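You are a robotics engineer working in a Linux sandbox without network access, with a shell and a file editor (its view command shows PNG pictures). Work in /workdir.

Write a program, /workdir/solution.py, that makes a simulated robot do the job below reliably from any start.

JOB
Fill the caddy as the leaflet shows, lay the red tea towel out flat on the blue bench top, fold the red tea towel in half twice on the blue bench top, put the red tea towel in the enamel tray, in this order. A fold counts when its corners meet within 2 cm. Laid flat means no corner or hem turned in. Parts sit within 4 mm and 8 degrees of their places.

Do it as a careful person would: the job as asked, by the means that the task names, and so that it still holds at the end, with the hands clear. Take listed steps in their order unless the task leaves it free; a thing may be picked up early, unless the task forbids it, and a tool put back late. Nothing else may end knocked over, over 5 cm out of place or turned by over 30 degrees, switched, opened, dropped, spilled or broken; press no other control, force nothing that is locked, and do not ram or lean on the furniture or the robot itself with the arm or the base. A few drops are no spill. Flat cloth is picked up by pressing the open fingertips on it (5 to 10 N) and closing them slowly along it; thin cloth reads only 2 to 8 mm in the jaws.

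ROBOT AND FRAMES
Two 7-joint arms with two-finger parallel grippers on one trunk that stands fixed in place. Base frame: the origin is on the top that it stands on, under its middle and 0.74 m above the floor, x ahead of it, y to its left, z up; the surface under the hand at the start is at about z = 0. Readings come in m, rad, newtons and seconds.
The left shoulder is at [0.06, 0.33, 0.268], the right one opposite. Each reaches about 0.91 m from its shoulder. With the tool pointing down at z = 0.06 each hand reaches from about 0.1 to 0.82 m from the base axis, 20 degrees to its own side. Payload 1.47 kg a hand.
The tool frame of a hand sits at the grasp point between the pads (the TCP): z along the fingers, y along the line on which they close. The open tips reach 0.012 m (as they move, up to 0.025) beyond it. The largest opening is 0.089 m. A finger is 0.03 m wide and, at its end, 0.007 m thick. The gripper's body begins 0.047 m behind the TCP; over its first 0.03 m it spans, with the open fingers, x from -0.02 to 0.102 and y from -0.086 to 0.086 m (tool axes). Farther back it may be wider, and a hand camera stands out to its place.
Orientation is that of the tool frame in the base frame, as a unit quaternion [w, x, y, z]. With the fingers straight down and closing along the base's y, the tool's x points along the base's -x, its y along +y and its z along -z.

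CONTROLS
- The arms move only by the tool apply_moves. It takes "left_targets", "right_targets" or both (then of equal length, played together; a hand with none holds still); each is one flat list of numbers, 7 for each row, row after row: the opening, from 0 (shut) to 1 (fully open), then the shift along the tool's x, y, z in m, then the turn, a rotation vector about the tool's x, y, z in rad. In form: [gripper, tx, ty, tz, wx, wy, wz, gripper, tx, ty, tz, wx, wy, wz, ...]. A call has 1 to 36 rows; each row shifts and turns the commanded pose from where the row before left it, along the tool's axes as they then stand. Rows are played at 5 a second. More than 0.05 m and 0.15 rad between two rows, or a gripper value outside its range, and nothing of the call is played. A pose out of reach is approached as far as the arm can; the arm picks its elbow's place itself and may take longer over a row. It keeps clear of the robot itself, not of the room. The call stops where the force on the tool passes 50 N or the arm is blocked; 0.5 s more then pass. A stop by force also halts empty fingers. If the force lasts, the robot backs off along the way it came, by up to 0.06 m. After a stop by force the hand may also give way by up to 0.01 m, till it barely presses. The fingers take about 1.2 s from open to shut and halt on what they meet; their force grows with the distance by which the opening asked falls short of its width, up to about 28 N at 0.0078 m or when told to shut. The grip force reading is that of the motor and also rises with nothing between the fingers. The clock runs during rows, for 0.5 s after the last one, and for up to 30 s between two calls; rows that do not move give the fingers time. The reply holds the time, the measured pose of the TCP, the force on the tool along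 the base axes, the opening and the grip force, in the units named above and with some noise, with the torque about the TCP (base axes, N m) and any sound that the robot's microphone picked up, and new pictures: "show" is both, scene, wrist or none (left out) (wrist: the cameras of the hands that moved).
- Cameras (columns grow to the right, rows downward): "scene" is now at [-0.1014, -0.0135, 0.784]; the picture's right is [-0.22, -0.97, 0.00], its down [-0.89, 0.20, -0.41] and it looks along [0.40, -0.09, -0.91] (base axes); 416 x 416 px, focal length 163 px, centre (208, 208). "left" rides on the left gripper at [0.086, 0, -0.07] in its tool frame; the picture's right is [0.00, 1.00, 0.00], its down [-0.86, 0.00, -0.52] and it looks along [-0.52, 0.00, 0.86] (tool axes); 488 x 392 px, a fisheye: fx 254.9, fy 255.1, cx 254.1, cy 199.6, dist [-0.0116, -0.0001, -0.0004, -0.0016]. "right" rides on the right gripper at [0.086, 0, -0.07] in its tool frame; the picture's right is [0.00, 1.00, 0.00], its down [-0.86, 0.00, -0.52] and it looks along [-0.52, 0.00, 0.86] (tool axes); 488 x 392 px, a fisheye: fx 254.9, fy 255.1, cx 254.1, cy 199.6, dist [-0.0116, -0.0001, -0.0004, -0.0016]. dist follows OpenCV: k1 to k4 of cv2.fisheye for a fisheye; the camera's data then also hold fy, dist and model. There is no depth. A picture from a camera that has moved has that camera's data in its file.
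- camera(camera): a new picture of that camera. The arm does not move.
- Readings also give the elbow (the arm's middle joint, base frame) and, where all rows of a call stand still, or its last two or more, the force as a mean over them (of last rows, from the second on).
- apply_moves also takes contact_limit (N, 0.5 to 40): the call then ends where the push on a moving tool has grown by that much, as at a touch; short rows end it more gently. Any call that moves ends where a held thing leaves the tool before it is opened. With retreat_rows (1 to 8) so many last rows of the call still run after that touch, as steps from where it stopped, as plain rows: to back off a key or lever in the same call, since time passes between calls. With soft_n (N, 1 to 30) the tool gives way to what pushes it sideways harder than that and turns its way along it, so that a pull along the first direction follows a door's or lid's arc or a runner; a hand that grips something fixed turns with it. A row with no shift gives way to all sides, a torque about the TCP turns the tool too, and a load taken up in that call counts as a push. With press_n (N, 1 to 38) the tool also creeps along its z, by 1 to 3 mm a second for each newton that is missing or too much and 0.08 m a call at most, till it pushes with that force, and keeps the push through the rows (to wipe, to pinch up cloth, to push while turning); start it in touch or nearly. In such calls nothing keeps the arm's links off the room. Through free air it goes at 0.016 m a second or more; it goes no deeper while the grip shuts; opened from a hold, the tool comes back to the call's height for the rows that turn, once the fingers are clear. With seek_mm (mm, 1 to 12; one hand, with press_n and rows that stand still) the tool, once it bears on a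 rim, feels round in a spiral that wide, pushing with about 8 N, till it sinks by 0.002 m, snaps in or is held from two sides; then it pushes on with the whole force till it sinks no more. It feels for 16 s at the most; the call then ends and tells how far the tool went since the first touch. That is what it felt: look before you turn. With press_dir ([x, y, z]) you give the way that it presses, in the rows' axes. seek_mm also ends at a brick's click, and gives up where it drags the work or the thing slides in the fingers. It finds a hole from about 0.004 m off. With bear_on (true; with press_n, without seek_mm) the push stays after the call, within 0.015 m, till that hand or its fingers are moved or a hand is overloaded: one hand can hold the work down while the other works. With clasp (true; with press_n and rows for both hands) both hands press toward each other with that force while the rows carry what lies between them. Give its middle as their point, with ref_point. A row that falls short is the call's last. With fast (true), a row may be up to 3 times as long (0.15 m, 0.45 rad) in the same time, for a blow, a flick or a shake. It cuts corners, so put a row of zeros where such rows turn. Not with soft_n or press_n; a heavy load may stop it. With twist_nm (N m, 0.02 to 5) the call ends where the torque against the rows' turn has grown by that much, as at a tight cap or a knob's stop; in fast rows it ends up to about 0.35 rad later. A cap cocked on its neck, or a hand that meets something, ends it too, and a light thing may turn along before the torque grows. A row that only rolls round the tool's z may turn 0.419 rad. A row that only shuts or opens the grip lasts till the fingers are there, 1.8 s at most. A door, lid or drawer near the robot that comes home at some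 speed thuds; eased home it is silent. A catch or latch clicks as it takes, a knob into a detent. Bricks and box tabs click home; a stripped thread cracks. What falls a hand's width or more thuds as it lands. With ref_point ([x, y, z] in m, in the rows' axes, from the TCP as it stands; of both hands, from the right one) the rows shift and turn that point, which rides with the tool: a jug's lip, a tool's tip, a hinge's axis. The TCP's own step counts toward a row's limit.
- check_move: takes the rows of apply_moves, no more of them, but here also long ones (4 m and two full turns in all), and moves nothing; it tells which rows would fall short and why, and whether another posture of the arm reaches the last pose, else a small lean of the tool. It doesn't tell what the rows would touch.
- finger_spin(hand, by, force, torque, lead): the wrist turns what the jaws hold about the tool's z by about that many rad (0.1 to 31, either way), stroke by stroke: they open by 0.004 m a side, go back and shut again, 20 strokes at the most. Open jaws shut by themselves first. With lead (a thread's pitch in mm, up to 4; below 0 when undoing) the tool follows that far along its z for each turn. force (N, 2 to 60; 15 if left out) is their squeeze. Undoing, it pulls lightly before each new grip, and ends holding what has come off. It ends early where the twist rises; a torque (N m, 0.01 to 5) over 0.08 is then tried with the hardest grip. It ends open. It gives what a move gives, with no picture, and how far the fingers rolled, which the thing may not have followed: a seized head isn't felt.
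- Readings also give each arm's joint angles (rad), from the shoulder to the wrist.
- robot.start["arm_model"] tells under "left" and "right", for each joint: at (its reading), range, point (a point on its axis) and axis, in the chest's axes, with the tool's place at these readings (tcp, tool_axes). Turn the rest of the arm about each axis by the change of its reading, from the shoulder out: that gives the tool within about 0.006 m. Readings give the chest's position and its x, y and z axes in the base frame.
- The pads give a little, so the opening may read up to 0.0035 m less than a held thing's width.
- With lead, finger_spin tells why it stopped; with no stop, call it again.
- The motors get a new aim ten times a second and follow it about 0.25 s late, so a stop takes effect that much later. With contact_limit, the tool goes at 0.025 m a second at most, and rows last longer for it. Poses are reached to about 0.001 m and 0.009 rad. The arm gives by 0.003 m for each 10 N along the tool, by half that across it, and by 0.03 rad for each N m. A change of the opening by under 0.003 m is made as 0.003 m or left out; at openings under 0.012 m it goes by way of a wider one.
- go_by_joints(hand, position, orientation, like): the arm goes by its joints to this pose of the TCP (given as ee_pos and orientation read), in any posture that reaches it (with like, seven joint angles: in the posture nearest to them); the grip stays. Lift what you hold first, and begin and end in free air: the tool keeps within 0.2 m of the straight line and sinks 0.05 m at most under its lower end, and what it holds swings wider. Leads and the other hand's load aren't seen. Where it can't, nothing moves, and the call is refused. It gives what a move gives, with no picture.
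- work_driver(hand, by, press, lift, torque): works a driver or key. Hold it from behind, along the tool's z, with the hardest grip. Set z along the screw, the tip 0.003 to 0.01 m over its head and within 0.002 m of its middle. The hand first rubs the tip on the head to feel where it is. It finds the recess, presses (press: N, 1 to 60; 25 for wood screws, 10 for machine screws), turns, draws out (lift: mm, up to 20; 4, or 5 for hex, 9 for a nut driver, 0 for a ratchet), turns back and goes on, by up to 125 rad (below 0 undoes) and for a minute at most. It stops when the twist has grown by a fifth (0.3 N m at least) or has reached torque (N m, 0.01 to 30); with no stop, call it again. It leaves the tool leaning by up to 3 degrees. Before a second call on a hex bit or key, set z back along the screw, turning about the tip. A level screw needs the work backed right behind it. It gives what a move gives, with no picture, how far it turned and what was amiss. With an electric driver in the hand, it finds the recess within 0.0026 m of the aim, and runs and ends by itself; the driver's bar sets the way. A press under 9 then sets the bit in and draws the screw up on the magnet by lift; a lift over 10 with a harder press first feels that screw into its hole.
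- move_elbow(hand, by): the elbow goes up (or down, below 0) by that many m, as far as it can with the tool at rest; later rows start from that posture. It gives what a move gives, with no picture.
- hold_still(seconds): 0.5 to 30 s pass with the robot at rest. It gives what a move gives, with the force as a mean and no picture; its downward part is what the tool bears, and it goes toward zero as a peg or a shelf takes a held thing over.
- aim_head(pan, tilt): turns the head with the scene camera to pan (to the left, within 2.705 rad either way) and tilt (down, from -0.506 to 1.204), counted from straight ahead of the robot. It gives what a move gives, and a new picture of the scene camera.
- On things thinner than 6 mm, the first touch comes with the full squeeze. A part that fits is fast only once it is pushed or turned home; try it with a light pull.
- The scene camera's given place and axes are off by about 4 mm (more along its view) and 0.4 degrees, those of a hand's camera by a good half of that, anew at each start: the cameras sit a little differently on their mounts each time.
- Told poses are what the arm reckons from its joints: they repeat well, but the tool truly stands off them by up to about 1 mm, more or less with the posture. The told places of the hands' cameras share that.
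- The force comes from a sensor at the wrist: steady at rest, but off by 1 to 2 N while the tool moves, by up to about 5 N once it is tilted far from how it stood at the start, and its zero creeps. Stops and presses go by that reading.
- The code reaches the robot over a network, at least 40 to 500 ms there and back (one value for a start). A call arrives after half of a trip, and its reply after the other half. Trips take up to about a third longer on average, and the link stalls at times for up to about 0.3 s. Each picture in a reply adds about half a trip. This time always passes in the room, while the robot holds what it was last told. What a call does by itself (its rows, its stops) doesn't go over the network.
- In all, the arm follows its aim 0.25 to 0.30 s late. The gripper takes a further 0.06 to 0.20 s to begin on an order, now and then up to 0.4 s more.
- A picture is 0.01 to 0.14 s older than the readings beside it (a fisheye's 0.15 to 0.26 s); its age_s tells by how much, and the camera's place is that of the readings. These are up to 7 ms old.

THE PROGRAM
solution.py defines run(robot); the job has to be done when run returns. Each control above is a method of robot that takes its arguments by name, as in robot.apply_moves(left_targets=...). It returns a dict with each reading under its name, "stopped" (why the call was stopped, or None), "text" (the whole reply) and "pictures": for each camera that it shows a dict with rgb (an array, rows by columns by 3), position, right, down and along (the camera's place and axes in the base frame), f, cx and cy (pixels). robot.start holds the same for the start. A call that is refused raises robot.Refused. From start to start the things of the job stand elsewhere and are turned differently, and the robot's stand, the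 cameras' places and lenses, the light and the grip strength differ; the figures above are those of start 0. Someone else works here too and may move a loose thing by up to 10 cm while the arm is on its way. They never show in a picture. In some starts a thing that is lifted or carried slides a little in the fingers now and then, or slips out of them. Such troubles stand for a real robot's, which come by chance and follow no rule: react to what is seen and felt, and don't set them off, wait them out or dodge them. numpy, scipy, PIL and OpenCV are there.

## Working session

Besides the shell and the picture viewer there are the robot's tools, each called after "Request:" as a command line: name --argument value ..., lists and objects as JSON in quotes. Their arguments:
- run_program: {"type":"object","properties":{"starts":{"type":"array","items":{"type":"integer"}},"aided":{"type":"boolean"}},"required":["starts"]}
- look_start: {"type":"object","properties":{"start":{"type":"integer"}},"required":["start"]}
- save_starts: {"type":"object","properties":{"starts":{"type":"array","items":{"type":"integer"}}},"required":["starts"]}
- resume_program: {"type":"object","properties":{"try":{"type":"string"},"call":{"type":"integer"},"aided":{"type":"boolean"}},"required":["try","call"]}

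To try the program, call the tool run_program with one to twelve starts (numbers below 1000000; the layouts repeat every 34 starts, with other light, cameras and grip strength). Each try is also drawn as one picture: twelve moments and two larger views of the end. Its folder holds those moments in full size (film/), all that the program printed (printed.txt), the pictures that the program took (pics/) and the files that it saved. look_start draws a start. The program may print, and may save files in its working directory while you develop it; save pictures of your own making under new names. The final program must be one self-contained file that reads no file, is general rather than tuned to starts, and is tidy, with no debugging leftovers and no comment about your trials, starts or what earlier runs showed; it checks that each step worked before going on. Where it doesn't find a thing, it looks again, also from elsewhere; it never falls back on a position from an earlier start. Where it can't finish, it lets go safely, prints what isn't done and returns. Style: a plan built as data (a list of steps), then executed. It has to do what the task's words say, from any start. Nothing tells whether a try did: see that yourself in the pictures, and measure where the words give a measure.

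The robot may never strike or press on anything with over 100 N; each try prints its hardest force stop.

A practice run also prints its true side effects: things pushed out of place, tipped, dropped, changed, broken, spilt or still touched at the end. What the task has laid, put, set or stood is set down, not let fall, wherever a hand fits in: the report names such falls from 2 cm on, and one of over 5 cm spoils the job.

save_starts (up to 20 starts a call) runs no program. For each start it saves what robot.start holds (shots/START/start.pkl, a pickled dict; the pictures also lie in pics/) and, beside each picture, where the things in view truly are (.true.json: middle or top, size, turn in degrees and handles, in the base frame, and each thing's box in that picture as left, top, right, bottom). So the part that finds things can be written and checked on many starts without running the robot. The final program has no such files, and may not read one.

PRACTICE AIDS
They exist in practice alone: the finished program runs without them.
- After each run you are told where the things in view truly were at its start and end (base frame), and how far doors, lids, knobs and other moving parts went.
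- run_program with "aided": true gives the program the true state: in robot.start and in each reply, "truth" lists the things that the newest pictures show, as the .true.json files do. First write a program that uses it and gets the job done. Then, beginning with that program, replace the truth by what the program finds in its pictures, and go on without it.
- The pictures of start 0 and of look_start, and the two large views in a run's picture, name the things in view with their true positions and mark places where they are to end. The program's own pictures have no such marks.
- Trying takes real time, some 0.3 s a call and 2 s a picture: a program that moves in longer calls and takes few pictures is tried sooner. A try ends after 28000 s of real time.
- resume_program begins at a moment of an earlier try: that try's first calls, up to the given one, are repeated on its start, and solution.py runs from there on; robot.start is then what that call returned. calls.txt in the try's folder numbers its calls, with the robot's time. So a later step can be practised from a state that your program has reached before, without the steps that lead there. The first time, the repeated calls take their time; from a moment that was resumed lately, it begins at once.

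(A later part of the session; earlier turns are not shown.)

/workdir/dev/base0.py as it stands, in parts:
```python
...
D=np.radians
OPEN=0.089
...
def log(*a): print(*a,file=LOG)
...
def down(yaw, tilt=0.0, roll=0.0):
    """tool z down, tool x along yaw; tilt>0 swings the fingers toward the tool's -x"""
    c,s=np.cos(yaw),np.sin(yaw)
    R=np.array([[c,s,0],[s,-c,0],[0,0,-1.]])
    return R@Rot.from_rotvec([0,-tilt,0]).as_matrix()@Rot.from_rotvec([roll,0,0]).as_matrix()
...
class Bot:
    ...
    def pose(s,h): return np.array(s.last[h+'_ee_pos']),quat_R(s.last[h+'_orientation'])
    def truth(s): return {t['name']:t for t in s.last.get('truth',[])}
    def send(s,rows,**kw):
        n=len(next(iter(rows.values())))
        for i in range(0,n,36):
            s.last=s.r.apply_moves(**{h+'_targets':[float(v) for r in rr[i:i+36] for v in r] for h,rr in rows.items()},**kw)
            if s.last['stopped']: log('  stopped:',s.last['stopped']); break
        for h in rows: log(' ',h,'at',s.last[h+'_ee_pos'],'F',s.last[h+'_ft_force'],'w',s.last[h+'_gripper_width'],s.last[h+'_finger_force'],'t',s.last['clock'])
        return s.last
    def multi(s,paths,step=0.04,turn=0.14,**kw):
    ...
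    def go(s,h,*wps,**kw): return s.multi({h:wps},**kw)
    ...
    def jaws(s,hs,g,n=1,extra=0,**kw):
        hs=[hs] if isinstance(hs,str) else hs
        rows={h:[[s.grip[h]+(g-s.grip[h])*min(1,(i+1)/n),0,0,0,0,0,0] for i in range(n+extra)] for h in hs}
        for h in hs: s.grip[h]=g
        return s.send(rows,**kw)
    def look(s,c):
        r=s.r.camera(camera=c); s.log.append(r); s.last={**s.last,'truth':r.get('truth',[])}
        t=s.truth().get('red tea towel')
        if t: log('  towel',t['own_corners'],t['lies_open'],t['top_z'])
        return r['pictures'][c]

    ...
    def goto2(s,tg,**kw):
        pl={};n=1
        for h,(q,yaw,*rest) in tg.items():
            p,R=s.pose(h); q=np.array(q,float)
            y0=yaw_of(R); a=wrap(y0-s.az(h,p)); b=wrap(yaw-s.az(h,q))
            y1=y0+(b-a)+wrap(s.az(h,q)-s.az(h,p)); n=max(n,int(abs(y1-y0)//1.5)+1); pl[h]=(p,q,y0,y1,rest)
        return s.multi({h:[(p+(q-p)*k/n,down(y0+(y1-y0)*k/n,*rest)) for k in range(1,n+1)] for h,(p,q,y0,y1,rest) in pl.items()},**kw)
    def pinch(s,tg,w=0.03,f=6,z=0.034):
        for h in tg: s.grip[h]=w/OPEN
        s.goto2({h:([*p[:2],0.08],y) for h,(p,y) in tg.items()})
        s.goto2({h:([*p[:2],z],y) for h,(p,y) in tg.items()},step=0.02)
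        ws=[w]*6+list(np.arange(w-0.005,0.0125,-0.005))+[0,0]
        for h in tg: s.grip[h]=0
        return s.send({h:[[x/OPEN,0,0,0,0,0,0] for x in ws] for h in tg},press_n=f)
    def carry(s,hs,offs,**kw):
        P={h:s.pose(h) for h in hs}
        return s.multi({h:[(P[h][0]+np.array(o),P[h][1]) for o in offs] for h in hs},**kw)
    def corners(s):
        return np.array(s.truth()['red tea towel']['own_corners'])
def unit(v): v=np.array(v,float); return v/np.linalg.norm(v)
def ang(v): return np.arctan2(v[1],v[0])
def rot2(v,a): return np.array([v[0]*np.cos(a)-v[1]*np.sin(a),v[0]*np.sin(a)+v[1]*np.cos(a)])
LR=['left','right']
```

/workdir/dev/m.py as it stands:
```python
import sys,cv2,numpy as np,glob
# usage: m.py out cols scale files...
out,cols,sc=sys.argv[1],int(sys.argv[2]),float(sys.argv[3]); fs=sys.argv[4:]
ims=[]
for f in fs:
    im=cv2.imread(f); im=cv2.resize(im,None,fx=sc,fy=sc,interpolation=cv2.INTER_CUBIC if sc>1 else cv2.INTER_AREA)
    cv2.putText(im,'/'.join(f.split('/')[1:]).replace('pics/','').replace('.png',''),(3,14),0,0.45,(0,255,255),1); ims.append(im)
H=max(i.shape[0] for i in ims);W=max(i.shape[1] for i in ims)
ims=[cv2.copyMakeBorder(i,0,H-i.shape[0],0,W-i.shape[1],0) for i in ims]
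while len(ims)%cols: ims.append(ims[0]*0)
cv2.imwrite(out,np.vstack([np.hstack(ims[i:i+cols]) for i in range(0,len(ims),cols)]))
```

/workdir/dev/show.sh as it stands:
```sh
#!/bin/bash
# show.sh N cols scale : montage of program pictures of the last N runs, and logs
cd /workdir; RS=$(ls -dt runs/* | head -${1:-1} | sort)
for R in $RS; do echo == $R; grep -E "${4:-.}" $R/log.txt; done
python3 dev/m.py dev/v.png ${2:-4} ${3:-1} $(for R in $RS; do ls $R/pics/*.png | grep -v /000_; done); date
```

View /workdir/dev/v.png

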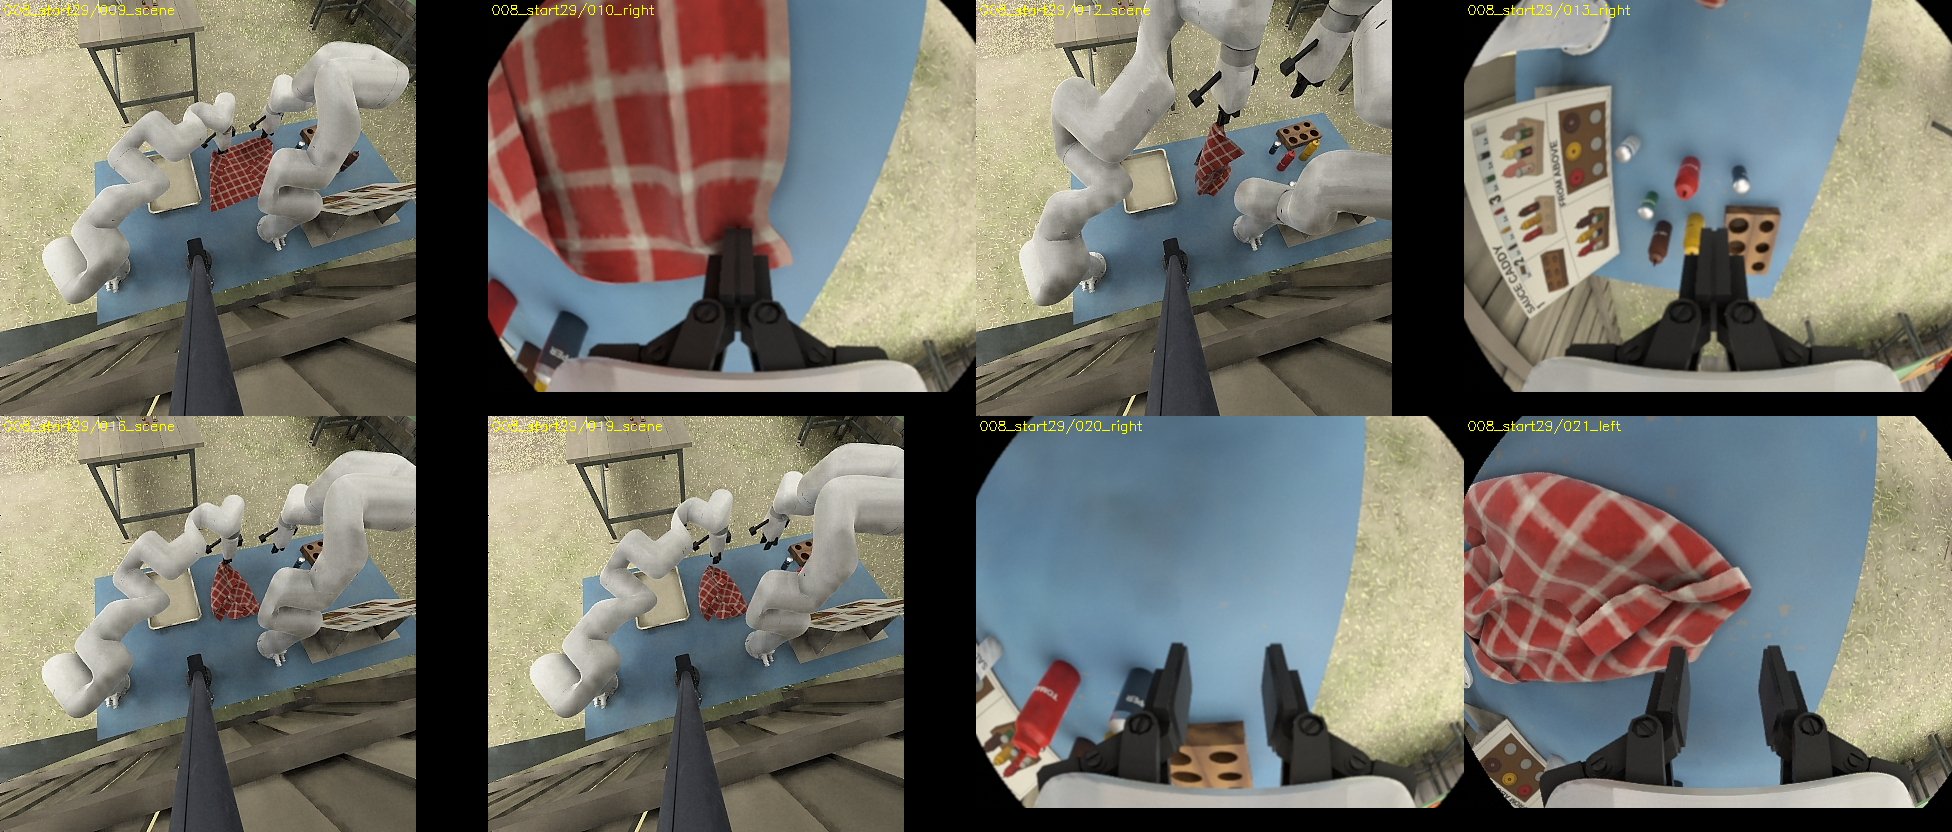

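```bash
cd /workdir; python3 - <<'E'
s=open('dev/base0.py').read()
s=s.replace("            if s.last['stopped']: log('  stopped:',s.last['stopped']); break","""            for l in s.last['text'].split('\\n'):
                if not l.startswith(('left_','right_','clock','chest','head','left joints','right joints')): log('  >>',l)
            if s.last['stopped']: break""")
open('dev/base0.py','w').write(s)
E
cat dev/base0.py > solution.py; cat >> solution.py <<'E'
def run(robot):
    b=Bot(robot); t0=time.time()
    c=b.corners()[:,:2]
    u=rot2(unit(c[1]-c[3]),-np.arctan2(0.31,0.45)); v=rot2(u,np.pi/2)   # u: along long edge to the left, v: toward robot
    p,R=b.pose('right')
    b.go('right',([p[0],p[1],0.38],R))
    b.goto2({'right':([0.4,-0.5,0.25],D(20)),'left':([0.4,0.15,0.25],D(-90))})
    for (du,dv,w,f,yaw) in [(0.025,0.03,0.03,9,0),(0.025,0.035,0.045,6,0),(0.025,0.035,0.045,9,0),(0.025,0.01,0.045,9,0),(0.035,0.02,0.045,9,-90),(0.025,0.045,0.065,8,0)]:
        c=b.corners()[:,:2]
        gr=c[3]+du*u+dv*v
        log('TEST',du,dv,w,f,yaw)
        b.pinch({'right':(gr,ang(u)+D(yaw))},w=w,f=f)
        b.carry(['right'],[[0,0,0.03]],step=0.03)
        b.look('right')
        b.carry(['right'],[[0,0,-0.027]],step=0.03)
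        b.jaws('right',w/OPEN,n=2,extra=1,press_n=f)
        b.carry(['right'],[[0,0,0.05]],step=0.03)
        b.look('right')
    print(time.time()-t0)
E
```

```text
(no output)
```

Request:
run_program --starts '[29]' --aided true

```text
start 29: the program ran to its end; ended at 105 s after 56 calls; force stops 0; side effects: none; picture: runs/009_start29/film.png
truly, at the start (base frame, m): sauce caddy middle [0.47, -0.767, 0.017], turned 97.0 degrees; tomato sauce bottle middle [0.312, -0.599, 0.065], turned 175.0 degrees; mustard bottle middle [0.34, -0.731, 0.065], turned 67.0 degrees; relish bottle middle [0.268, -0.766, 0.065], turned -162.0 degrees; salt pot middle [0.19, -0.567, 0.035], turned 131.0 degrees; pepper pot middle [0.412, -0.597, 0.035], turned -53.0 degrees; herb pot middle [0.237, -0.688, 0.035], turned -180.0 degrees; red tea towel middle [0.381, -0.293, 0.003], its own corners [[0.452, -0.25, 0.002], [0.188, -0.098, 0.004], [0.37, -0.319, 0.002], [0.569, -0.489, 0.004]], 72% lying open; blue bench top top [0.24, -0.3, 0.0], turned 90.0 degrees; towel tray top [0.395, 0.045, 0.004], turned 90.0 degrees; enamel tray middle [0.395, 0.045, 0.015], turned 90.0 degrees; leaflet middle [0.049, -0.667, 0.133], turned 92.0 degrees
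truly, at the end (base frame, m): sauce caddy middle [0.47, -0.767, 0.017], turned 97.0 degrees; tomato sauce bottle middle [0.312, -0.599, 0.065], turned 175.0 degrees; mustard bottle middle [0.34, -0.731, 0.065], turned 67.0 degrees; relish bottle middle [0.268, -0.766, 0.065], turned -162.0 degrees; salt pot middle [0.19, -0.567, 0.035], turned 131.0 degrees; pepper pot middle [0.412, -0.597, 0.035], turned -53.0 degrees; herb pot middle [0.237, -0.688, 0.035], turned -180.0 degrees; red tea towel middle [0.413, -0.316, 0.004], its own corners [[0.476, -0.265, 0.002], [0.204, -0.136, 0.003], [0.419, -0.354, 0.002], [0.598, -0.499, 0.003]], 71% lying open; blue bench top top [0.24, -0.3, 0.0], turned 90.0 degrees; towel tray top [0.395, 0.045, 0.004], turned 90.0 degrees; enamel tray middle [0.395, 0.045, 0.015], turned 90.0 degrees
240.4236183166504
```

```bash
cd /workdir; dev/show.sh 1 4 0.9 'TEST|>>|towel| 2[0-9]\.[0-9] t'
```

```text
== runs/009_start29
TEST 0.025 0.03 0.03 9 0
  right at [0.5372, -0.4709, 0.0264] F [-0.2, 0.7, 7.9] w 0.0022 27.7 t 15.9
  right at [0.5339, -0.4687, 0.051] F [-0.1, 0.0, -0.2] w 0.0022 27.5 t 16.7
  towel [[0.454, -0.252, 0.002], [0.191, -0.105, 0.004], [0.383, -0.331, 0.002], [0.545, -0.492, 0.013]] 0.7 0.04
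  right at [0.5364, -0.4698, 0.0265] F [-0.2, 0.3, 5.9] w 0.0022 27.8 t 17.5
  towel [[0.454, -0.252, 0.002], [0.191, -0.105, 0.004], [0.383, -0.331, 0.002], [0.573, -0.489, 0.001]] 0.72 0.025
TEST 0.025 0.035 0.045 6 0
  towel [[0.456, -0.253, 0.002], [0.191, -0.11, 0.003], [0.393, -0.339, 0.002], [0.546, -0.494, 0.013]] 0.7 0.042
  towel [[0.456, -0.253, 0.002], [0.191, -0.11, 0.003], [0.393, -0.339, 0.002], [0.576, -0.488, 0.001]] 0.73 0.026
TEST 0.025 0.035 0.045 9 0
  right at [0.5372, -0.4697, 0.0502] F [-0.2, 0.3, -0.1] w 0.0022 27.3 t 50.4
  towel [[0.457, -0.253, 0.002], [0.191, -0.111, 0.003], [0.394, -0.34, 0.002], [0.548, -0.493, 0.011]] 0.7 0.041
  right at [0.5393, -0.4699, 0.0263] F [-0.9, 0.0, 6.4] w 0.0022 27.8 t 51.2
  towel [[0.457, -0.253, 0.002], [0.191, -0.111, 0.003], [0.394, -0.339, 0.002], [0.578, -0.488, 0.001]] 0.73 0.026
TEST 0.025 0.01 0.045 9 0
  right at [0.5652, -0.466, 0.0264] F [-1.4, 0.2, 8.2] w 0.0104 27.2 t 61.8
  right at [0.5634, -0.4645, 0.0505] F [-0.2, 0.1, -0.5] w 0.0104 27.1 t 62.6
  towel [[0.461, -0.254, 0.002], [0.192, -0.115, 0.004], [0.398, -0.342, 0.002], [0.57, -0.476, 0.043]] 0.72 0.043
  right at [0.5652, -0.4651, 0.0265] F [0.4, -0.9, 8.0] w 0.0104 26.4 t 63.4
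  towel [[0.461, -0.254, 0.002], [0.192, -0.115, 0.004], [0.397, -0.342, 0.002], [0.59, -0.485, 0.007]] 0.73 0.028
TEST 0.035 0.02 0.045 9 -90
  towel [[0.471, -0.266, 0.002], [0.205, -0.12, 0.004], [0.403, -0.349, 0.002], [0.586, -0.457, 0.01]] 0.7 0.04
  towel [[0.471, -0.266, 0.002], [0.205, -0.12, 0.004], [0.403, -0.349, 0.002], [0.593, -0.495, 0.003]] 0.73 0.027
TEST 0.025 0.045 0.065 8 0
  towel [[0.475, -0.265, 0.005], [0.204, -0.136, 0.003], [0.42, -0.355, 0.002], [0.557, -0.502, 0.011]] 0.67 0.041
  towel [[0.476, -0.265, 0.002], [0.204, -0.136, 0.003], [0.419, -0.354, 0.002], [0.598, -0.499, 0.003]] 0.71 0.026
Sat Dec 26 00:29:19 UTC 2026
```

View /workdir/dev/v.png

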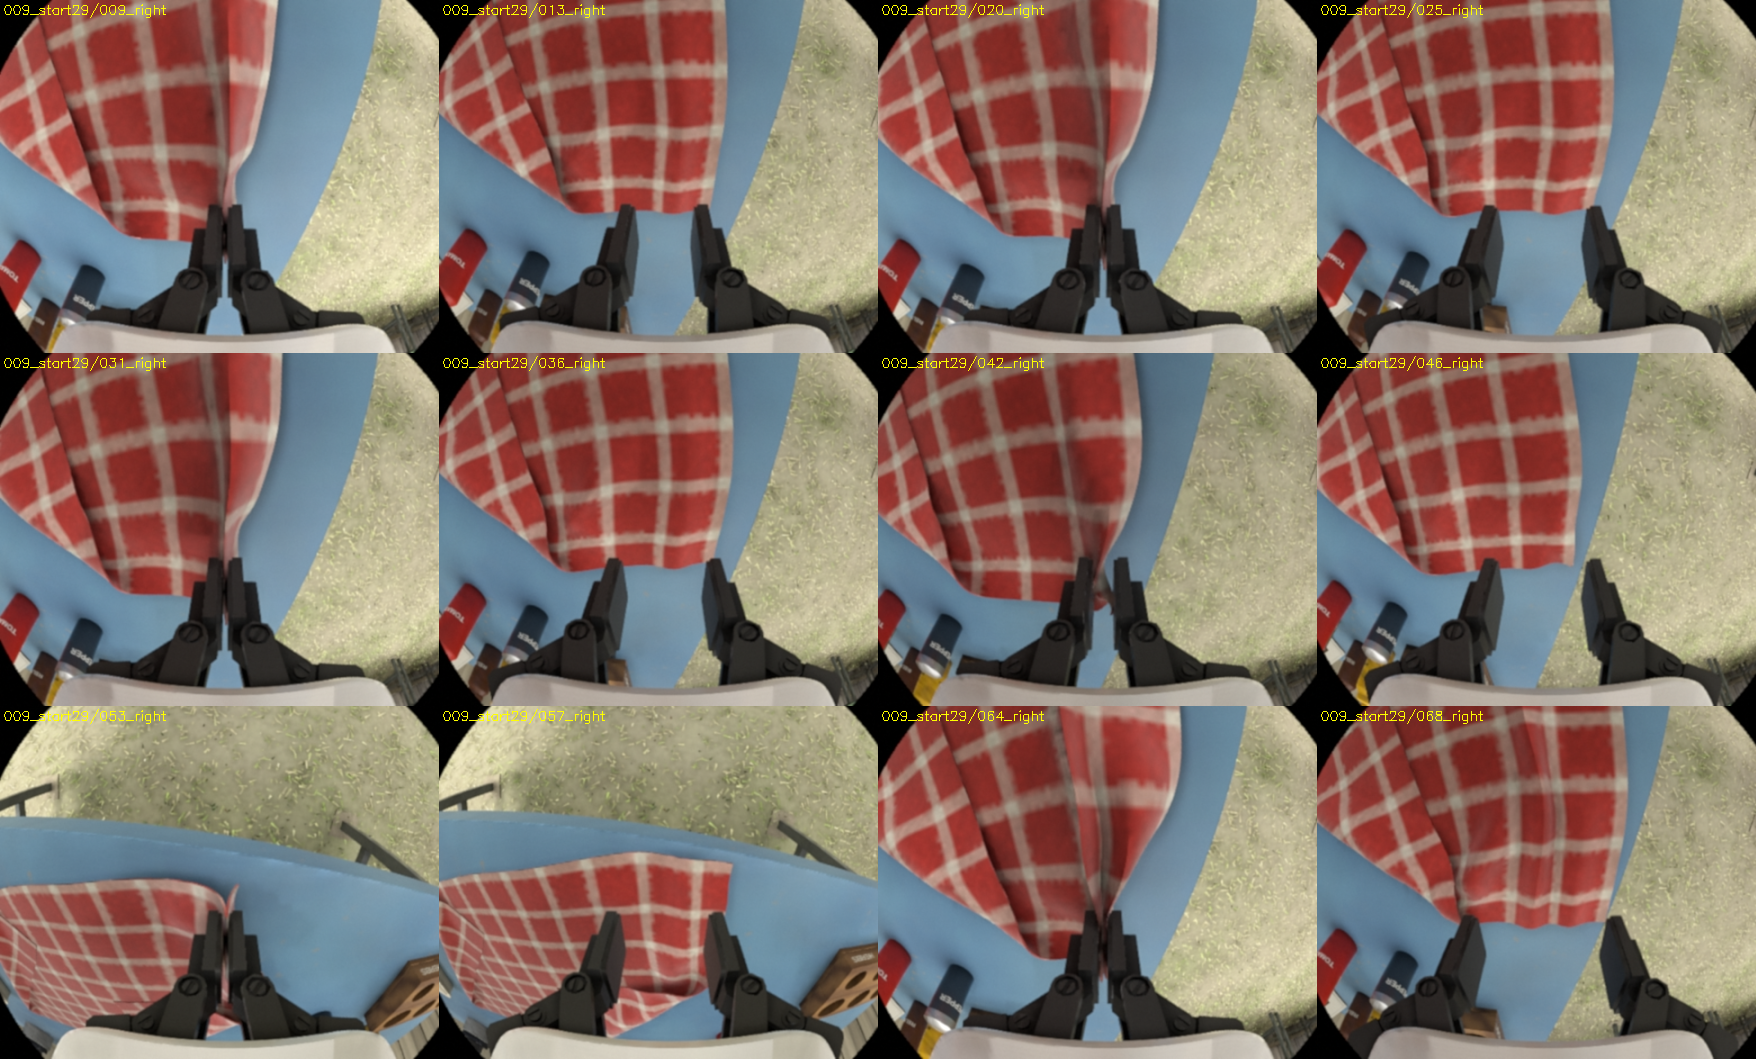

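```bash
cd /workdir; cat dev/base0.py > solution.py; cat >> solution.py <<'E'
def run(robot):
    b=Bot(robot); t0=time.time()
    c=b.corners()[:,:2]
    u=rot2(unit(c[1]-c[3]),-np.arctan2(0.31,0.45)); v=rot2(u,np.pi/2)   # u: along long edge to the left, v: toward robot
    p,R=b.pose('right')
    b.go('right',([p[0],p[1],0.38],R))
    b.goto2({'right':([0.4,-0.5,0.25],D(20)),'left':([0.45,-0.05,0.25],D(-90))})
    gl=c[3]+0.27*u+0.032*v; gr=c[3]+0.022*u+0.032*v
    b.pinch({'left':(gl,ang(u)),'right':(gr,ang(u))},w=0.04,f=8)
    b.carry(LR,[[-0.02,0,0.05]],step=0.03)
    b.carry(LR,[[-0.10,0,0.15],[-0.16,0,0.3]],step=0.03)
    b.look('scene');b.look('right')
    d=np.linalg.norm(gl-gr)
    def at(x,z): return {'right':([x,-0.5,z],down(D(90))),'left':([x,-0.5+d,z],down(D(90)))}
    W=[at(0.25,0.36),at(0.27,0.31),at(0.52,0.06),at(0.54,0.035)]
    b.multi({h:[w[h] for w in W] for h in LR},step=0.03)
    for k in ['left_joint angles','right_joint angles','left_elbow','right_elbow']: log(b.last[k])
    b.look('scene')
    b.jaws(LR,0.4,extra=2)
    b.carry(LR,[[0,0,0.2]])
    b.look('scene');b.look('right');b.look('left')
    print(time.time()-t0)
E
```

```text
(no output)
```

Request:
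run_program --starts '[29]' --aided true

```text
start 29: the program ran to its end; ended at 35 s after 16 calls; force stops 0; side effects: none; picture: runs/010_start29/film.png
truly, at the start (base frame, m): sauce caddy middle [0.47, -0.767, 0.017], turned 97.0 degrees; tomato sauce bottle middle [0.312, -0.599, 0.065], turned 175.0 degrees; mustard bottle middle [0.34, -0.731, 0.065], turned 67.0 degrees; relish bottle middle [0.268, -0.766, 0.065], turned -162.0 degrees; salt pot middle [0.19, -0.567, 0.035], turned 131.0 degrees; pepper pot middle [0.412, -0.597, 0.035], turned -53.0 degrees; herb pot middle [0.237, -0.688, 0.035], turned -180.0 degrees; red tea towel middle [0.381, -0.293, 0.003], its own corners [[0.452, -0.25, 0.002], [0.188, -0.098, 0.004], [0.37, -0.319, 0.002], [0.569, -0.489, 0.004]], 72% lying open; blue bench top top [0.24, -0.3, 0.0], turned 90.0 degrees; towel tray top [0.395, 0.045, 0.004], turned 90.0 degrees; enamel tray middle [0.395, 0.045, 0.015], turned 90.0 degrees; leaflet middle [0.049, -0.667, 0.133], turned 92.0 degrees
truly, at the end (base frame, m): sauce caddy middle [0.47, -0.767, 0.017], turned 97.0 degrees; tomato sauce bottle middle [0.312, -0.599, 0.065], turned 175.0 degrees; mustard bottle middle [0.34, -0.731, 0.065], turned 67.0 degrees; relish bottle middle [0.268, -0.766, 0.065], turned -162.0 degrees; salt pot middle [0.19, -0.567, 0.035], turned 131.0 degrees; pepper pot middle [0.412, -0.597, 0.035], turned -53.0 degrees; herb pot middle [0.237, -0.688, 0.035], turned -180.0 degrees; red tea towel middle [0.399, -0.326, 0.008], its own corners [[0.463, -0.14, 0.001], [0.28, -0.271, 0.007], [0.273, -0.523, 0.001], [0.533, -0.509, 0.001]], 63% lying open; blue bench top top [0.24, -0.3, 0.0], turned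 90.0 degrees; towel tray top [0.395, 0.045, 0.004], turned 90.0 degrees; enamel tray middle [0.395, 0.045, 0.015], turned 90.0 degrees
80.72763276100159
```

```bash
cd /workdir; dev/show.sh 1 3 1.1
```

```text
== runs/010_start29
  right at [0.0679, -0.7297, 0.38] F [0.3, 0.0, 0.4] w 0.0888 0.1 t 0.8
  right at [0.4006, -0.5007, 0.2505] F [-0.2, -0.3, -0.2] w 0.0888 0.0 t 6.8
  left at [0.4492, -0.0503, 0.2502] F [-0.1, 0.2, -0.1] w 0.0888 0.0 t 6.8
  left at [0.4926, -0.2282, 0.0796] F [-0.1, -0.2, -0.2] w 0.04 0.0 t 12.2
  right at [0.5336, -0.4724, 0.0804] F [0.0, -0.3, -0.1] w 0.04 0.1 t 12.2
  left at [0.492, -0.2281, 0.0344] F [-0.2, 0.0, 0.5] w 0.04 0.1 t 13.4
  right at [0.5331, -0.4726, 0.0337] F [-0.1, 0.0, 0.1] w 0.04 0.1 t 13.4
  left at [0.4923, -0.2306, 0.0263] F [-1.0, -1.0, 8.1] w 0.0044 4.8 t 22.4
  right at [0.5357, -0.473, 0.0262] F [-0.3, 0.4, 9.3] w 0.003 6.1 t 22.4
  left at [0.4729, -0.2278, 0.0702] F [-0.1, -0.2, -0.1] w 0.0022 28.2 t 23.9
  right at [0.5135, -0.4724, 0.0701] F [0.0, 0.2, -0.1] w 0.003 5.8 t 23.9
  left at [0.3116, -0.2288, 0.3696] F [0.3, -0.3, 0.0] w 0.0022 28.1 t 27.1
  right at [0.3523, -0.4728, 0.3697] F [-0.1, 0.4, 0.0] w 0.003 5.8 t 27.1
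  towel [[0.261, -0.174, 0.219], [0.308, -0.198, 0.026], [0.324, -0.496, 0.079], [0.364, -0.493, 0.33]] 0.17 0.359
  towel [[0.258, -0.157, 0.223], [0.314, -0.209, 0.025], [0.323, -0.493, 0.079], [0.364, -0.494, 0.33]] 0.16 0.359
  >> left hand out of reach, approached as far as the arm can: row 17 (row 17: the arm is stretched; short by 0.011 m and 0.0 rad)
  left at [0.4909, -0.2498, 0.0886] F [0.1, 0.0, -0.4] w 0.0022 27.6 t 31.5
  right at [0.5006, -0.4978, 0.0806] F [-0.2, 0.2, 0.0] w 0.003 5.9 t 31.5
[0.979, 1.258, -0.194, 0.466, 0.183, 1.419, 2.461]
[-0.475, 0.229, 0.108, 2.222, -0.026, 0.693, -1.927]
[0.2329, 0.0911, 0.3091]
[0.167, -0.3781, 0.5418]
  towel [[0.461, -0.14, 0.001], [0.28, -0.271, 0.007], [0.276, -0.523, 0.001], [0.508, -0.52, 0.041]] 0.58 0.076
  left at [0.4905, -0.2503, 0.0887] F [0.0, 0.1, 0.0] w 0.0352 0.0 t 33.4
  right at [0.5002, -0.4991, 0.0808] F [0.0, 0.1, 0.0] w 0.0359 0.1 t 33.4
  >> left hand out of reach, approached as far as the arm can: row 1 (row 1: the arm is stretched; short by 0.02 m and 0.0 rad)
  left at [0.4892, -0.2488, 0.1091] F [0.1, 0.1, 0.1] w 0.0352 0.1 t 34.3
  right at [0.4999, -0.4982, 0.122] F [0.1, 0.0, 0.1] w 0.0359 0.1 t 34.3
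  towel [[0.463, -0.14, 0.001], [0.28, -0.271, 0.007], [0.273, -0.523, 0.001], [0.533, -0.509, 0.001]] 0.63 0.035
  towel [[0.463, -0.14, 0.001], [0.28, -0.271, 0.007], [0.273, -0.523, 0.001], [0.533, -0.509, 0.001]] 0.63 0.035
  towel [[0.463, -0.14, 0.001], [0.28, -0.271, 0.007], [0.273, -0.523, 0.001], [0.533, -0.509, 0.001]] 0.63 0.035
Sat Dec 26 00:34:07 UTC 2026
```

View /workdir/dev/v.png

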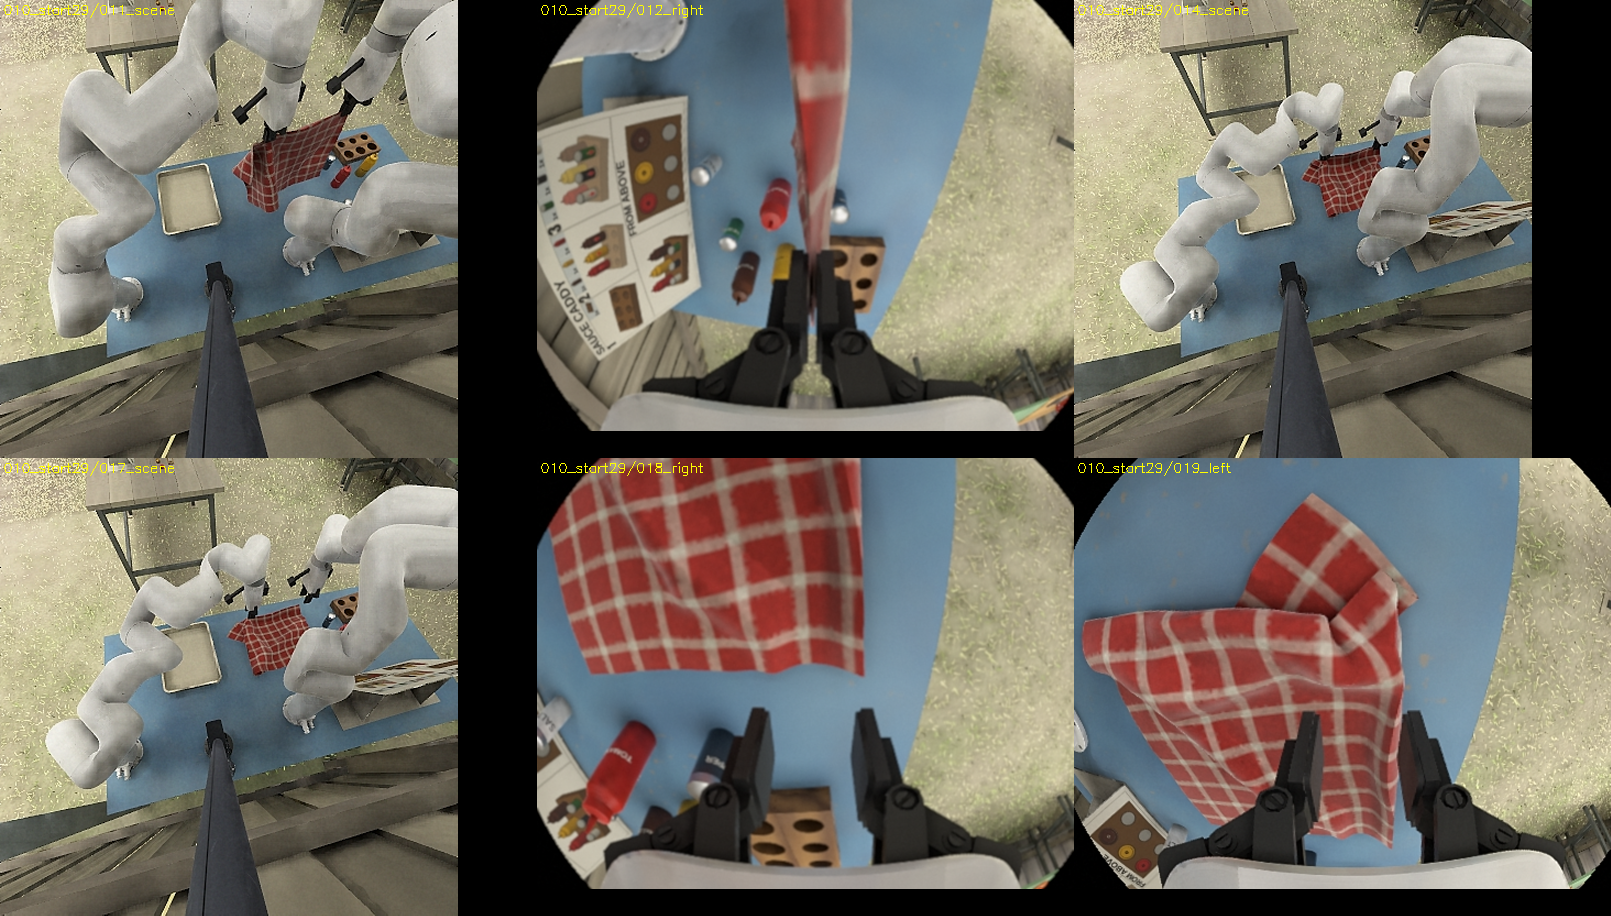

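```bash
cd /workdir; cat dev/base0.py > solution.py; cat >> solution.py <<'E'
def run(robot):
    b=Bot(robot); t0=time.time()
    key=round(b.truth()['red tea towel']['centre'][0],3)
    mode,f={0.381:('S',5),0.371:('S',2.5),0.389:('T',8),0.356:('T',4)}[key]
    c=b.corners()[:,:2]
    u=rot2(unit(c[1]-c[3]),-np.arctan2(0.31,0.45)); v=rot2(u,np.pi/2)   # u: along long edge to the left, v: toward robot
    p,R=b.pose('right')
    b.go('right',([p[0],p[1],0.38],R))
    b.goto2({'right':([0.4,-0.5,0.25],D(20)),'left':([0.45,-0.05,0.25],D(-90))})
    gr=c[3]+0.022*u+0.032*v
    b.pinch({'right':(gr,ang(u))},w=0.04,f=8)
    b.carry(['right'],[[0,0,0.02],[-0.02,-0.01,0.09]],step=0.03)
    b.look('left')
    c=b.corners()[:,:2]
    n=unit(rot2(u,D(-22)))
    if mode=='S':
        g=c[0]+0.018*n
        b.grip['left']=0
        b.goto2({'left':([*g,0.08],ang(n)-np.pi)})
        b.goto2({'left':([*g,0.034],ang(n)-np.pi)})
        b.look('left')
        for k in range(3):
            p,R=b.pose('left')
            rows=[[0,0,0,0,0,0,0]]*(6 if k==0 else 1)+[[0,*(R.T@np.array([*n,0])*0.01),0,0,0]]*6
            b.send({'left':rows},press_n=f)
            b.look('left')
        b.carry(['left'],[[0,0,0.1]])
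        b.look('left')
    else:
        g=c[0]+0.03*n; w=0.04
        b.grip['left']=w/OPEN
        b.goto2({'left':([*g,0.08],ang(n)-np.pi/2)})
        b.goto2({'left':([*g,0.034],ang(n)-np.pi/2)})
        b.look('left')
        p,R=b.pose('left'); m=R.T@np.array([*n,0])
        rows=[[w/OPEN,0,0,0,0,0,0]]*6; last=w
        for x in [0.035,0.03,0.025,0.02,0.015,0.0]:
            rows.append([x/OPEN,*(m*(last-x)/2),0,0,0]); last=x
        rows.append([0]*7); b.grip['left']=0
        b.send({'left':rows},press_n=f)
        b.look('left')
        b.carry(['left'],[[0,0,0.02],[0,0.04,0.08]],step=0.02)
        b.look('left')
        b.carry(['left'],[[0,0.05,0.03]],step=0.02)
        b.look('left')
    print(time.time()-t0)
E
```

```text
(no output)
```

Request:
run_program --starts '[29,14,26,21]' --aided true

```text
start 29: the program ran to its end; ended at 34 s after 18 calls; force stops 0; side effects: red towel is still touched; picture: runs/011_start29/film.png
truly, at the start (base frame, m): sauce caddy middle [0.47, -0.767, 0.017], turned 97.0 degrees; tomato sauce bottle middle [0.312, -0.599, 0.065], turned 175.0 degrees; mustard bottle middle [0.34, -0.731, 0.065], turned 67.0 degrees; relish bottle middle [0.268, -0.766, 0.065], turned -162.0 degrees; salt pot middle [0.19, -0.567, 0.035], turned 131.0 degrees; pepper pot middle [0.412, -0.597, 0.035], turned -53.0 degrees; herb pot middle [0.237, -0.688, 0.035], turned -180.0 degrees; red tea towel middle [0.381, -0.293, 0.003], its own corners [[0.452, -0.25, 0.002], [0.188, -0.098, 0.004], [0.37, -0.319, 0.002], [0.569, -0.489, 0.004]], 72% lying open; blue bench top top [0.24, -0.3, 0.0], turned 90.0 degrees; towel tray top [0.395, 0.045, 0.004], turned 90.0 degrees; enamel tray middle [0.395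, 0.045, 0.015], turned 90.0 degrees; leaflet middle [0.049, -0.667, 0.133], turned 92.0 degrees
truly, at the end (base frame, m): sauce caddy middle [0.47, -0.767, 0.017], turned 97.0 degrees; tomato sauce bottle middle [0.312, -0.599, 0.065], turned 175.0 degrees; mustard bottle middle [0.34, -0.731, 0.065], turned 67.0 degrees; relish bottle middle [0.268, -0.766, 0.065], turned -162.0 degrees; salt pot middle [0.19, -0.567, 0.035], turned 131.0 degrees; pepper pot middle [0.412, -0.597, 0.035], turned -53.0 degrees; red tea towel middle [0.397, -0.299, 0.012], its own corners [[0.517, -0.063, 0.005], [0.208, -0.109, 0.001], [0.389, -0.339, 0.002], [0.524, -0.504, 0.071]], 78% lying open; blue bench top top [0.24, -0.3, 0.0], turned 90.0 degrees; towel tray top [0.395, 0.048, 0.004], turned 91.0 degrees; enamel tray middle [0.395, 0.048, 0.015], turned 91.0 degrees
77.27887487411499

start 14: the program ran to its end; ended at 33 s after 18 calls; force stops 0; side effects: red towel is still touched; picture: runs/011_start14/film.png
truly, at the start (base frame, m): sauce caddy middle [0.488, -0.777, 0.017], turned 93.0 degrees; tomato sauce bottle middle [0.279, -0.578, 0.065], turned -60.0 degrees; mustard bottle middle [0.377, -0.597, 0.065], turned -60.0 degrees; relish bottle middle [0.531, -0.562, 0.065], turned 30.0 degrees; salt pot middle [0.315, -0.742, 0.035], turned 73.0 degrees; pepper pot middle [0.486, -0.629, 0.035], turned 134.0 degrees; herb pot middle [0.235, -0.682, 0.035], turned -152.0 degrees; red tea towel middle [0.371, -0.292, 0.003], its own corners [[0.444, -0.251, 0.002], [0.187, -0.088, 0.005], [0.358, -0.317, 0.002], [0.55, -0.496, 0.004]], 72% lying open; blue bench top top [0.24, -0.3, 0.0], turned 90.0 degrees; towel tray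 top [0.395, 0.045, 0.004], turned 90.0 degrees; leaflet middle [0.057, -0.686, 0.133], turned 83.0 degrees; enamel tray middle [0.395, 0.045, 0.015], turned 90.0 degrees
truly, at the end (base frame, m): sauce caddy middle [0.488, -0.777, 0.017], turned 93.0 degrees; tomato sauce bottle middle [0.279, -0.578, 0.065], turned -60.0 degrees; mustard bottle middle [0.377, -0.597, 0.065], turned -60.0 degrees; relish bottle middle [0.531, -0.562, 0.065], turned 30.0 degrees; salt pot middle [0.315, -0.742, 0.035], turned 73.0 degrees; pepper pot middle [0.486, -0.629, 0.035], turned 134.0 degrees; herb pot middle [0.235, -0.682, 0.035], turned -152.0 degrees; red tea towel middle [0.387, -0.3, 0.013], its own corners [[0.518, -0.07, 0.008], [0.206, -0.101, 0.001], [0.378, -0.341, 0.002], [0.504, -0.51, 0.071]], 78% lying open; blue bench top top [0.24, -0.3, 0.0], turned 90.0 degrees; towel tray top [0.395, 0.047, 0.004], turned 91.0 degrees; enamel tray middle [0.395, 0.047, 0.015], turned 91.0 degrees
75.8243556022644

start 26: the program ran to its end; ended at 33 s after 16 calls; force stops 0; side effects: red towel is still touched; picture: runs/011_start26/film.png
truly, at the start (base frame, m): sauce caddy middle [0.511, -0.732, 0.017], turned 105.0 degrees; tomato sauce bottle middle [0.26, -0.848, 0.065], turned 163.0 degrees; mustard bottle middle [0.287, -0.609, 0.065], turned -92.0 degrees; relish bottle middle [0.287, -0.698, 0.065], turned -125.0 degrees; salt pot middle [0.285, -0.788, 0.035], turned -90.0 degrees; pepper pot middle [0.359, -0.525, 0.035], turned -151.0 degrees; herb pot middle [0.218, -0.783, 0.035], turned 45.0 degrees; red tea towel middle [0.389, -0.293, 0.003], its own corners [[0.459, -0.25, 0.002], [0.196, -0.099, 0.004],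 [0.379, -0.319, 0.002], [0.577, -0.49, 0.003]], 72% lying open; blue bench top top [0.24, -0.3, 0.0], turned 90.0 degrees; towel tray top [0.395, 0.045, 0.004], turned 90.0 degrees; enamel tray middle [0.395, 0.045, 0.015], turned 90.0 degrees; leaflet middle [0.039, -0.713, 0.133], turned 80.0 degrees
truly, at the end (base frame, m): sauce caddy middle [0.511, -0.732, 0.017], turned 105.0 degrees; tomato sauce bottle middle [0.26, -0.848, 0.065], turned 163.0 degrees; mustard bottle middle [0.287, -0.609, 0.065], turned -92.0 degrees; relish bottle middle [0.287, -0.698, 0.065], turned -125.0 degrees; salt pot middle [0.285, -0.788, 0.035], turned -90.0 degrees; pepper pot middle [0.359, -0.525, 0.035], turned -151.0 degrees; herb pot middle [0.218, -0.783, 0.035], turned 45.0 degrees; red tea towel middle [0.403, -0.303, 0.022], its own corners [[0.469, -0.148, 0.105], [0.216, -0.111, 0.001], [0.396, -0.341, 0.002], [0.531, -0.503, 0.071]], 74% lying open; blue bench top top [0.24, -0.3, 0.0], turned 90.0 degrees; towel tray top [0.395, 0.045, 0.004], turned 90.0 degrees; enamel tray middle [0.395, 0.045, 0.015], turned 90.0 degrees
76.39876294136047

start 21: the program ran to its end; ended at 33 s after 16 calls; force stops 0; side effects: red towel is still touched; picture: runs/011_start21/film.png
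truly, at the start (base frame, m): sauce caddy middle [0.466, -0.78, 0.017], turned -93.0 degrees; tomato sauce bottle middle [0.505, -0.594, 0.065], turned -110.0 degrees; mustard bottle middle [0.344, -0.734, 0.065], turned 107.0 degrees; relish bottle middle [0.265, -0.634, 0.065], turned 17.0 degrees; salt pot middle [0.159, -0.756, 0.035], turned 46.0 degrees; pepper pot middle [0.375, -0.51, 0.035], turned -128.0 degrees; herb pot middle [0.276, -0.779, 0.035], turned 43.0 degrees; red tea towel middle [0.356, -0.284, 0.003], its own corners [[0.428, -0.244, 0.002], [0.171, -0.082, 0.004], [0.344, -0.31, 0.002], [0.536, -0.488, 0.004]], 72% lying open; blue bench top top [0.24, -0.3, 0.0], turned 90.0 degrees; towel tray top [0.395, 0.045, 0.004], turned 90.0 degrees; leaflet middle [0.007, -0.717, 0.133], turned 91.0 degrees; enamel tray middle [0.395, 0.045, 0.015], turned 90.0 degrees
truly, at the end (base frame, m): sauce caddy middle [0.466, -0.78, 0.017], turned -93.0 degrees; tomato sauce bottle middle [0.505, -0.594, 0.065], turned -110.0 degrees; mustard bottle middle [0.344, -0.734, 0.065], turned 107.0 degrees; relish bottle middle [0.265, -0.634, 0.065], turned 17.0 degrees; salt pot middle [0.159, -0.756, 0.035], turned 46.0 degrees; pepper pot middle [0.375, -0.51, 0.035], turned -128.0 degrees; herb pot middle [0.276, -0.779, 0.035], turned 43.0 degrees; red tea towel middle [0.371, -0.29, 0.028], its own corners [[0.443, -0.14, 0.111], [0.195, -0.094, 0.001], [0.369, -0.325, 0.002], [0.492, -0.501, 0.072]], 66% lying open; blue bench top top [0.24, -0.3, 0.0], turned 90.0 degrees; towel tray top [0.395, 0.045, 0.004], turned 90.0 degrees; enamel tray middle [0.395, 0.045, 0.015], turned 90.0 degrees
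70.39814472198486
```

```bash
cd /workdir; dev/show.sh 4 6 0.66 'towel|>>| 2[0-9]\.[0-9] t'
```

```text
== runs/011_start14
  towel [[0.451, -0.273, 0.009], [0.205, -0.1, 0.004], [0.374, -0.339, 0.002], [0.504, -0.509, 0.071]] 0.66 0.101
  towel [[0.451, -0.273, 0.008], [0.205, -0.1, 0.004], [0.374, -0.339, 0.002], [0.504, -0.509, 0.071]] 0.66 0.101
  towel [[0.466, -0.216, 0.001], [0.203, -0.101, 0.001], [0.376, -0.338, 0.002], [0.507, -0.509, 0.073]] 0.69 0.099
  towel [[0.482, -0.157, 0.002], [0.201, -0.101, 0.001], [0.376, -0.338, 0.002], [0.507, -0.509, 0.073]] 0.74 0.099
  towel [[0.497, -0.101, 0.001], [0.206, -0.101, 0.001], [0.378, -0.339, 0.002], [0.505, -0.509, 0.072]] 0.76 0.099
  towel [[0.518, -0.07, 0.008], [0.206, -0.101, 0.001], [0.378, -0.341, 0.002], [0.504, -0.51, 0.071]] 0.78 0.099
== runs/011_start21
  towel [[0.435, -0.265, 0.01], [0.188, -0.094, 0.004], [0.358, -0.329, 0.002], [0.491, -0.5, 0.072]] 0.66 0.101
  towel [[0.435, -0.265, 0.009], [0.188, -0.094, 0.004], [0.358, -0.329, 0.002], [0.491, -0.5, 0.072]] 0.66 0.101
  towel [[0.442, -0.234, 0.005], [0.193, -0.096, 0.01], [0.361, -0.33, 0.002], [0.49, -0.501, 0.072]] 0.65 0.1
  left at [0.4491, -0.1765, 0.1059] F [-0.1, 0.0, -0.2] w 0.0019 27.8 t 31.3
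  towel [[0.443, -0.19, 0.081], [0.193, -0.096, 0.005], [0.361, -0.331, 0.002], [0.49, -0.501, 0.072]] 0.66 0.1
  left at [0.4487, -0.1265, 0.1361] F [0.0, -0.2, -0.5] w 0.0019 28.4 t 32.8
  towel [[0.443, -0.14, 0.111], [0.195, -0.094, 0.001], [0.369, -0.325, 0.002], [0.491, -0.501, 0.072]] 0.65 0.121
== runs/011_start26
  towel [[0.466, -0.271, 0.008], [0.213, -0.109, 0.004], [0.393, -0.339, 0.002], [0.531, -0.503, 0.071]] 0.66 0.101
  towel [[0.466, -0.271, 0.007], [0.213, -0.109, 0.004], [0.393, -0.339, 0.002], [0.531, -0.503, 0.071]] 0.66 0.101
  left at [0.4778, -0.2253, 0.0271] F [0.1, -1.6, 7.4] w 0.0073 23.6 t 29.6
  towel [[0.477, -0.245, 0.002], [0.217, -0.109, 0.007], [0.394, -0.339, 0.002], [0.531, -0.503, 0.071]] 0.65 0.1
  towel [[0.477, -0.199, 0.075], [0.217, -0.109, 0.005], [0.394, -0.34, 0.002], [0.531, -0.503, 0.071]] 0.67 0.1
  towel [[0.469, -0.148, 0.105], [0.216, -0.111, 0.001], [0.396, -0.341, 0.002], [0.531, -0.503, 0.071]] 0.74 0.11
== runs/011_start29
  towel [[0.459, -0.271, 0.009], [0.205, -0.109, 0.004], [0.384, -0.338, 0.002], [0.523, -0.503, 0.071]] 0.66 0.101
  left at [0.4624, -0.2537, 0.0819] F [-0.1, -0.2, -0.1] w 0.0 23.1 t 23.8
  left at [0.4629, -0.2533, 0.0332] F [-0.1, -0.2, -0.3] w 0.0 22.8 t 24.9
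  towel [[0.459, -0.271, 0.008], [0.205, -0.109, 0.004], [0.384, -0.338, 0.002], [0.523, -0.503, 0.071]] 0.66 0.1
  left at [0.4758, -0.1968, 0.0263] F [-0.3, -2.5, 4.5] w 0.0 22.8 t 28.0
  towel [[0.471, -0.215, 0.001], [0.204, -0.11, 0.002], [0.386, -0.336, 0.002], [0.527, -0.503, 0.073]] 0.69 0.099
  left at [0.4883, -0.1382, 0.0263] F [-0.6, -2.1, 4.9] w 0.0 22.1 t 30.1
  towel [[0.484, -0.156, 0.001], [0.202, -0.111, 0.001], [0.387, -0.337, 0.002], [0.527, -0.503, 0.073]] 0.74 0.099
  left at [0.5003, -0.0812, 0.0262] F [-0.9, -4.1, 5.4] w 0.0 23.0 t 32.2
  towel [[0.496, -0.1, 0.001], [0.206, -0.109, 0.001], [0.389, -0.338, 0.002], [0.525, -0.503, 0.071]] 0.75 0.099
  left at [0.4997, -0.0777, 0.1215] F [-0.2, 0.4, -0.4] w 0.0 22.9 t 33.5
  towel [[0.517, -0.063, 0.005], [0.208, -0.109, 0.001], [0.389, -0.339, 0.002], [0.524, -0.504, 0.071]] 0.78 0.099
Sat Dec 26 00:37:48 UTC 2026
```

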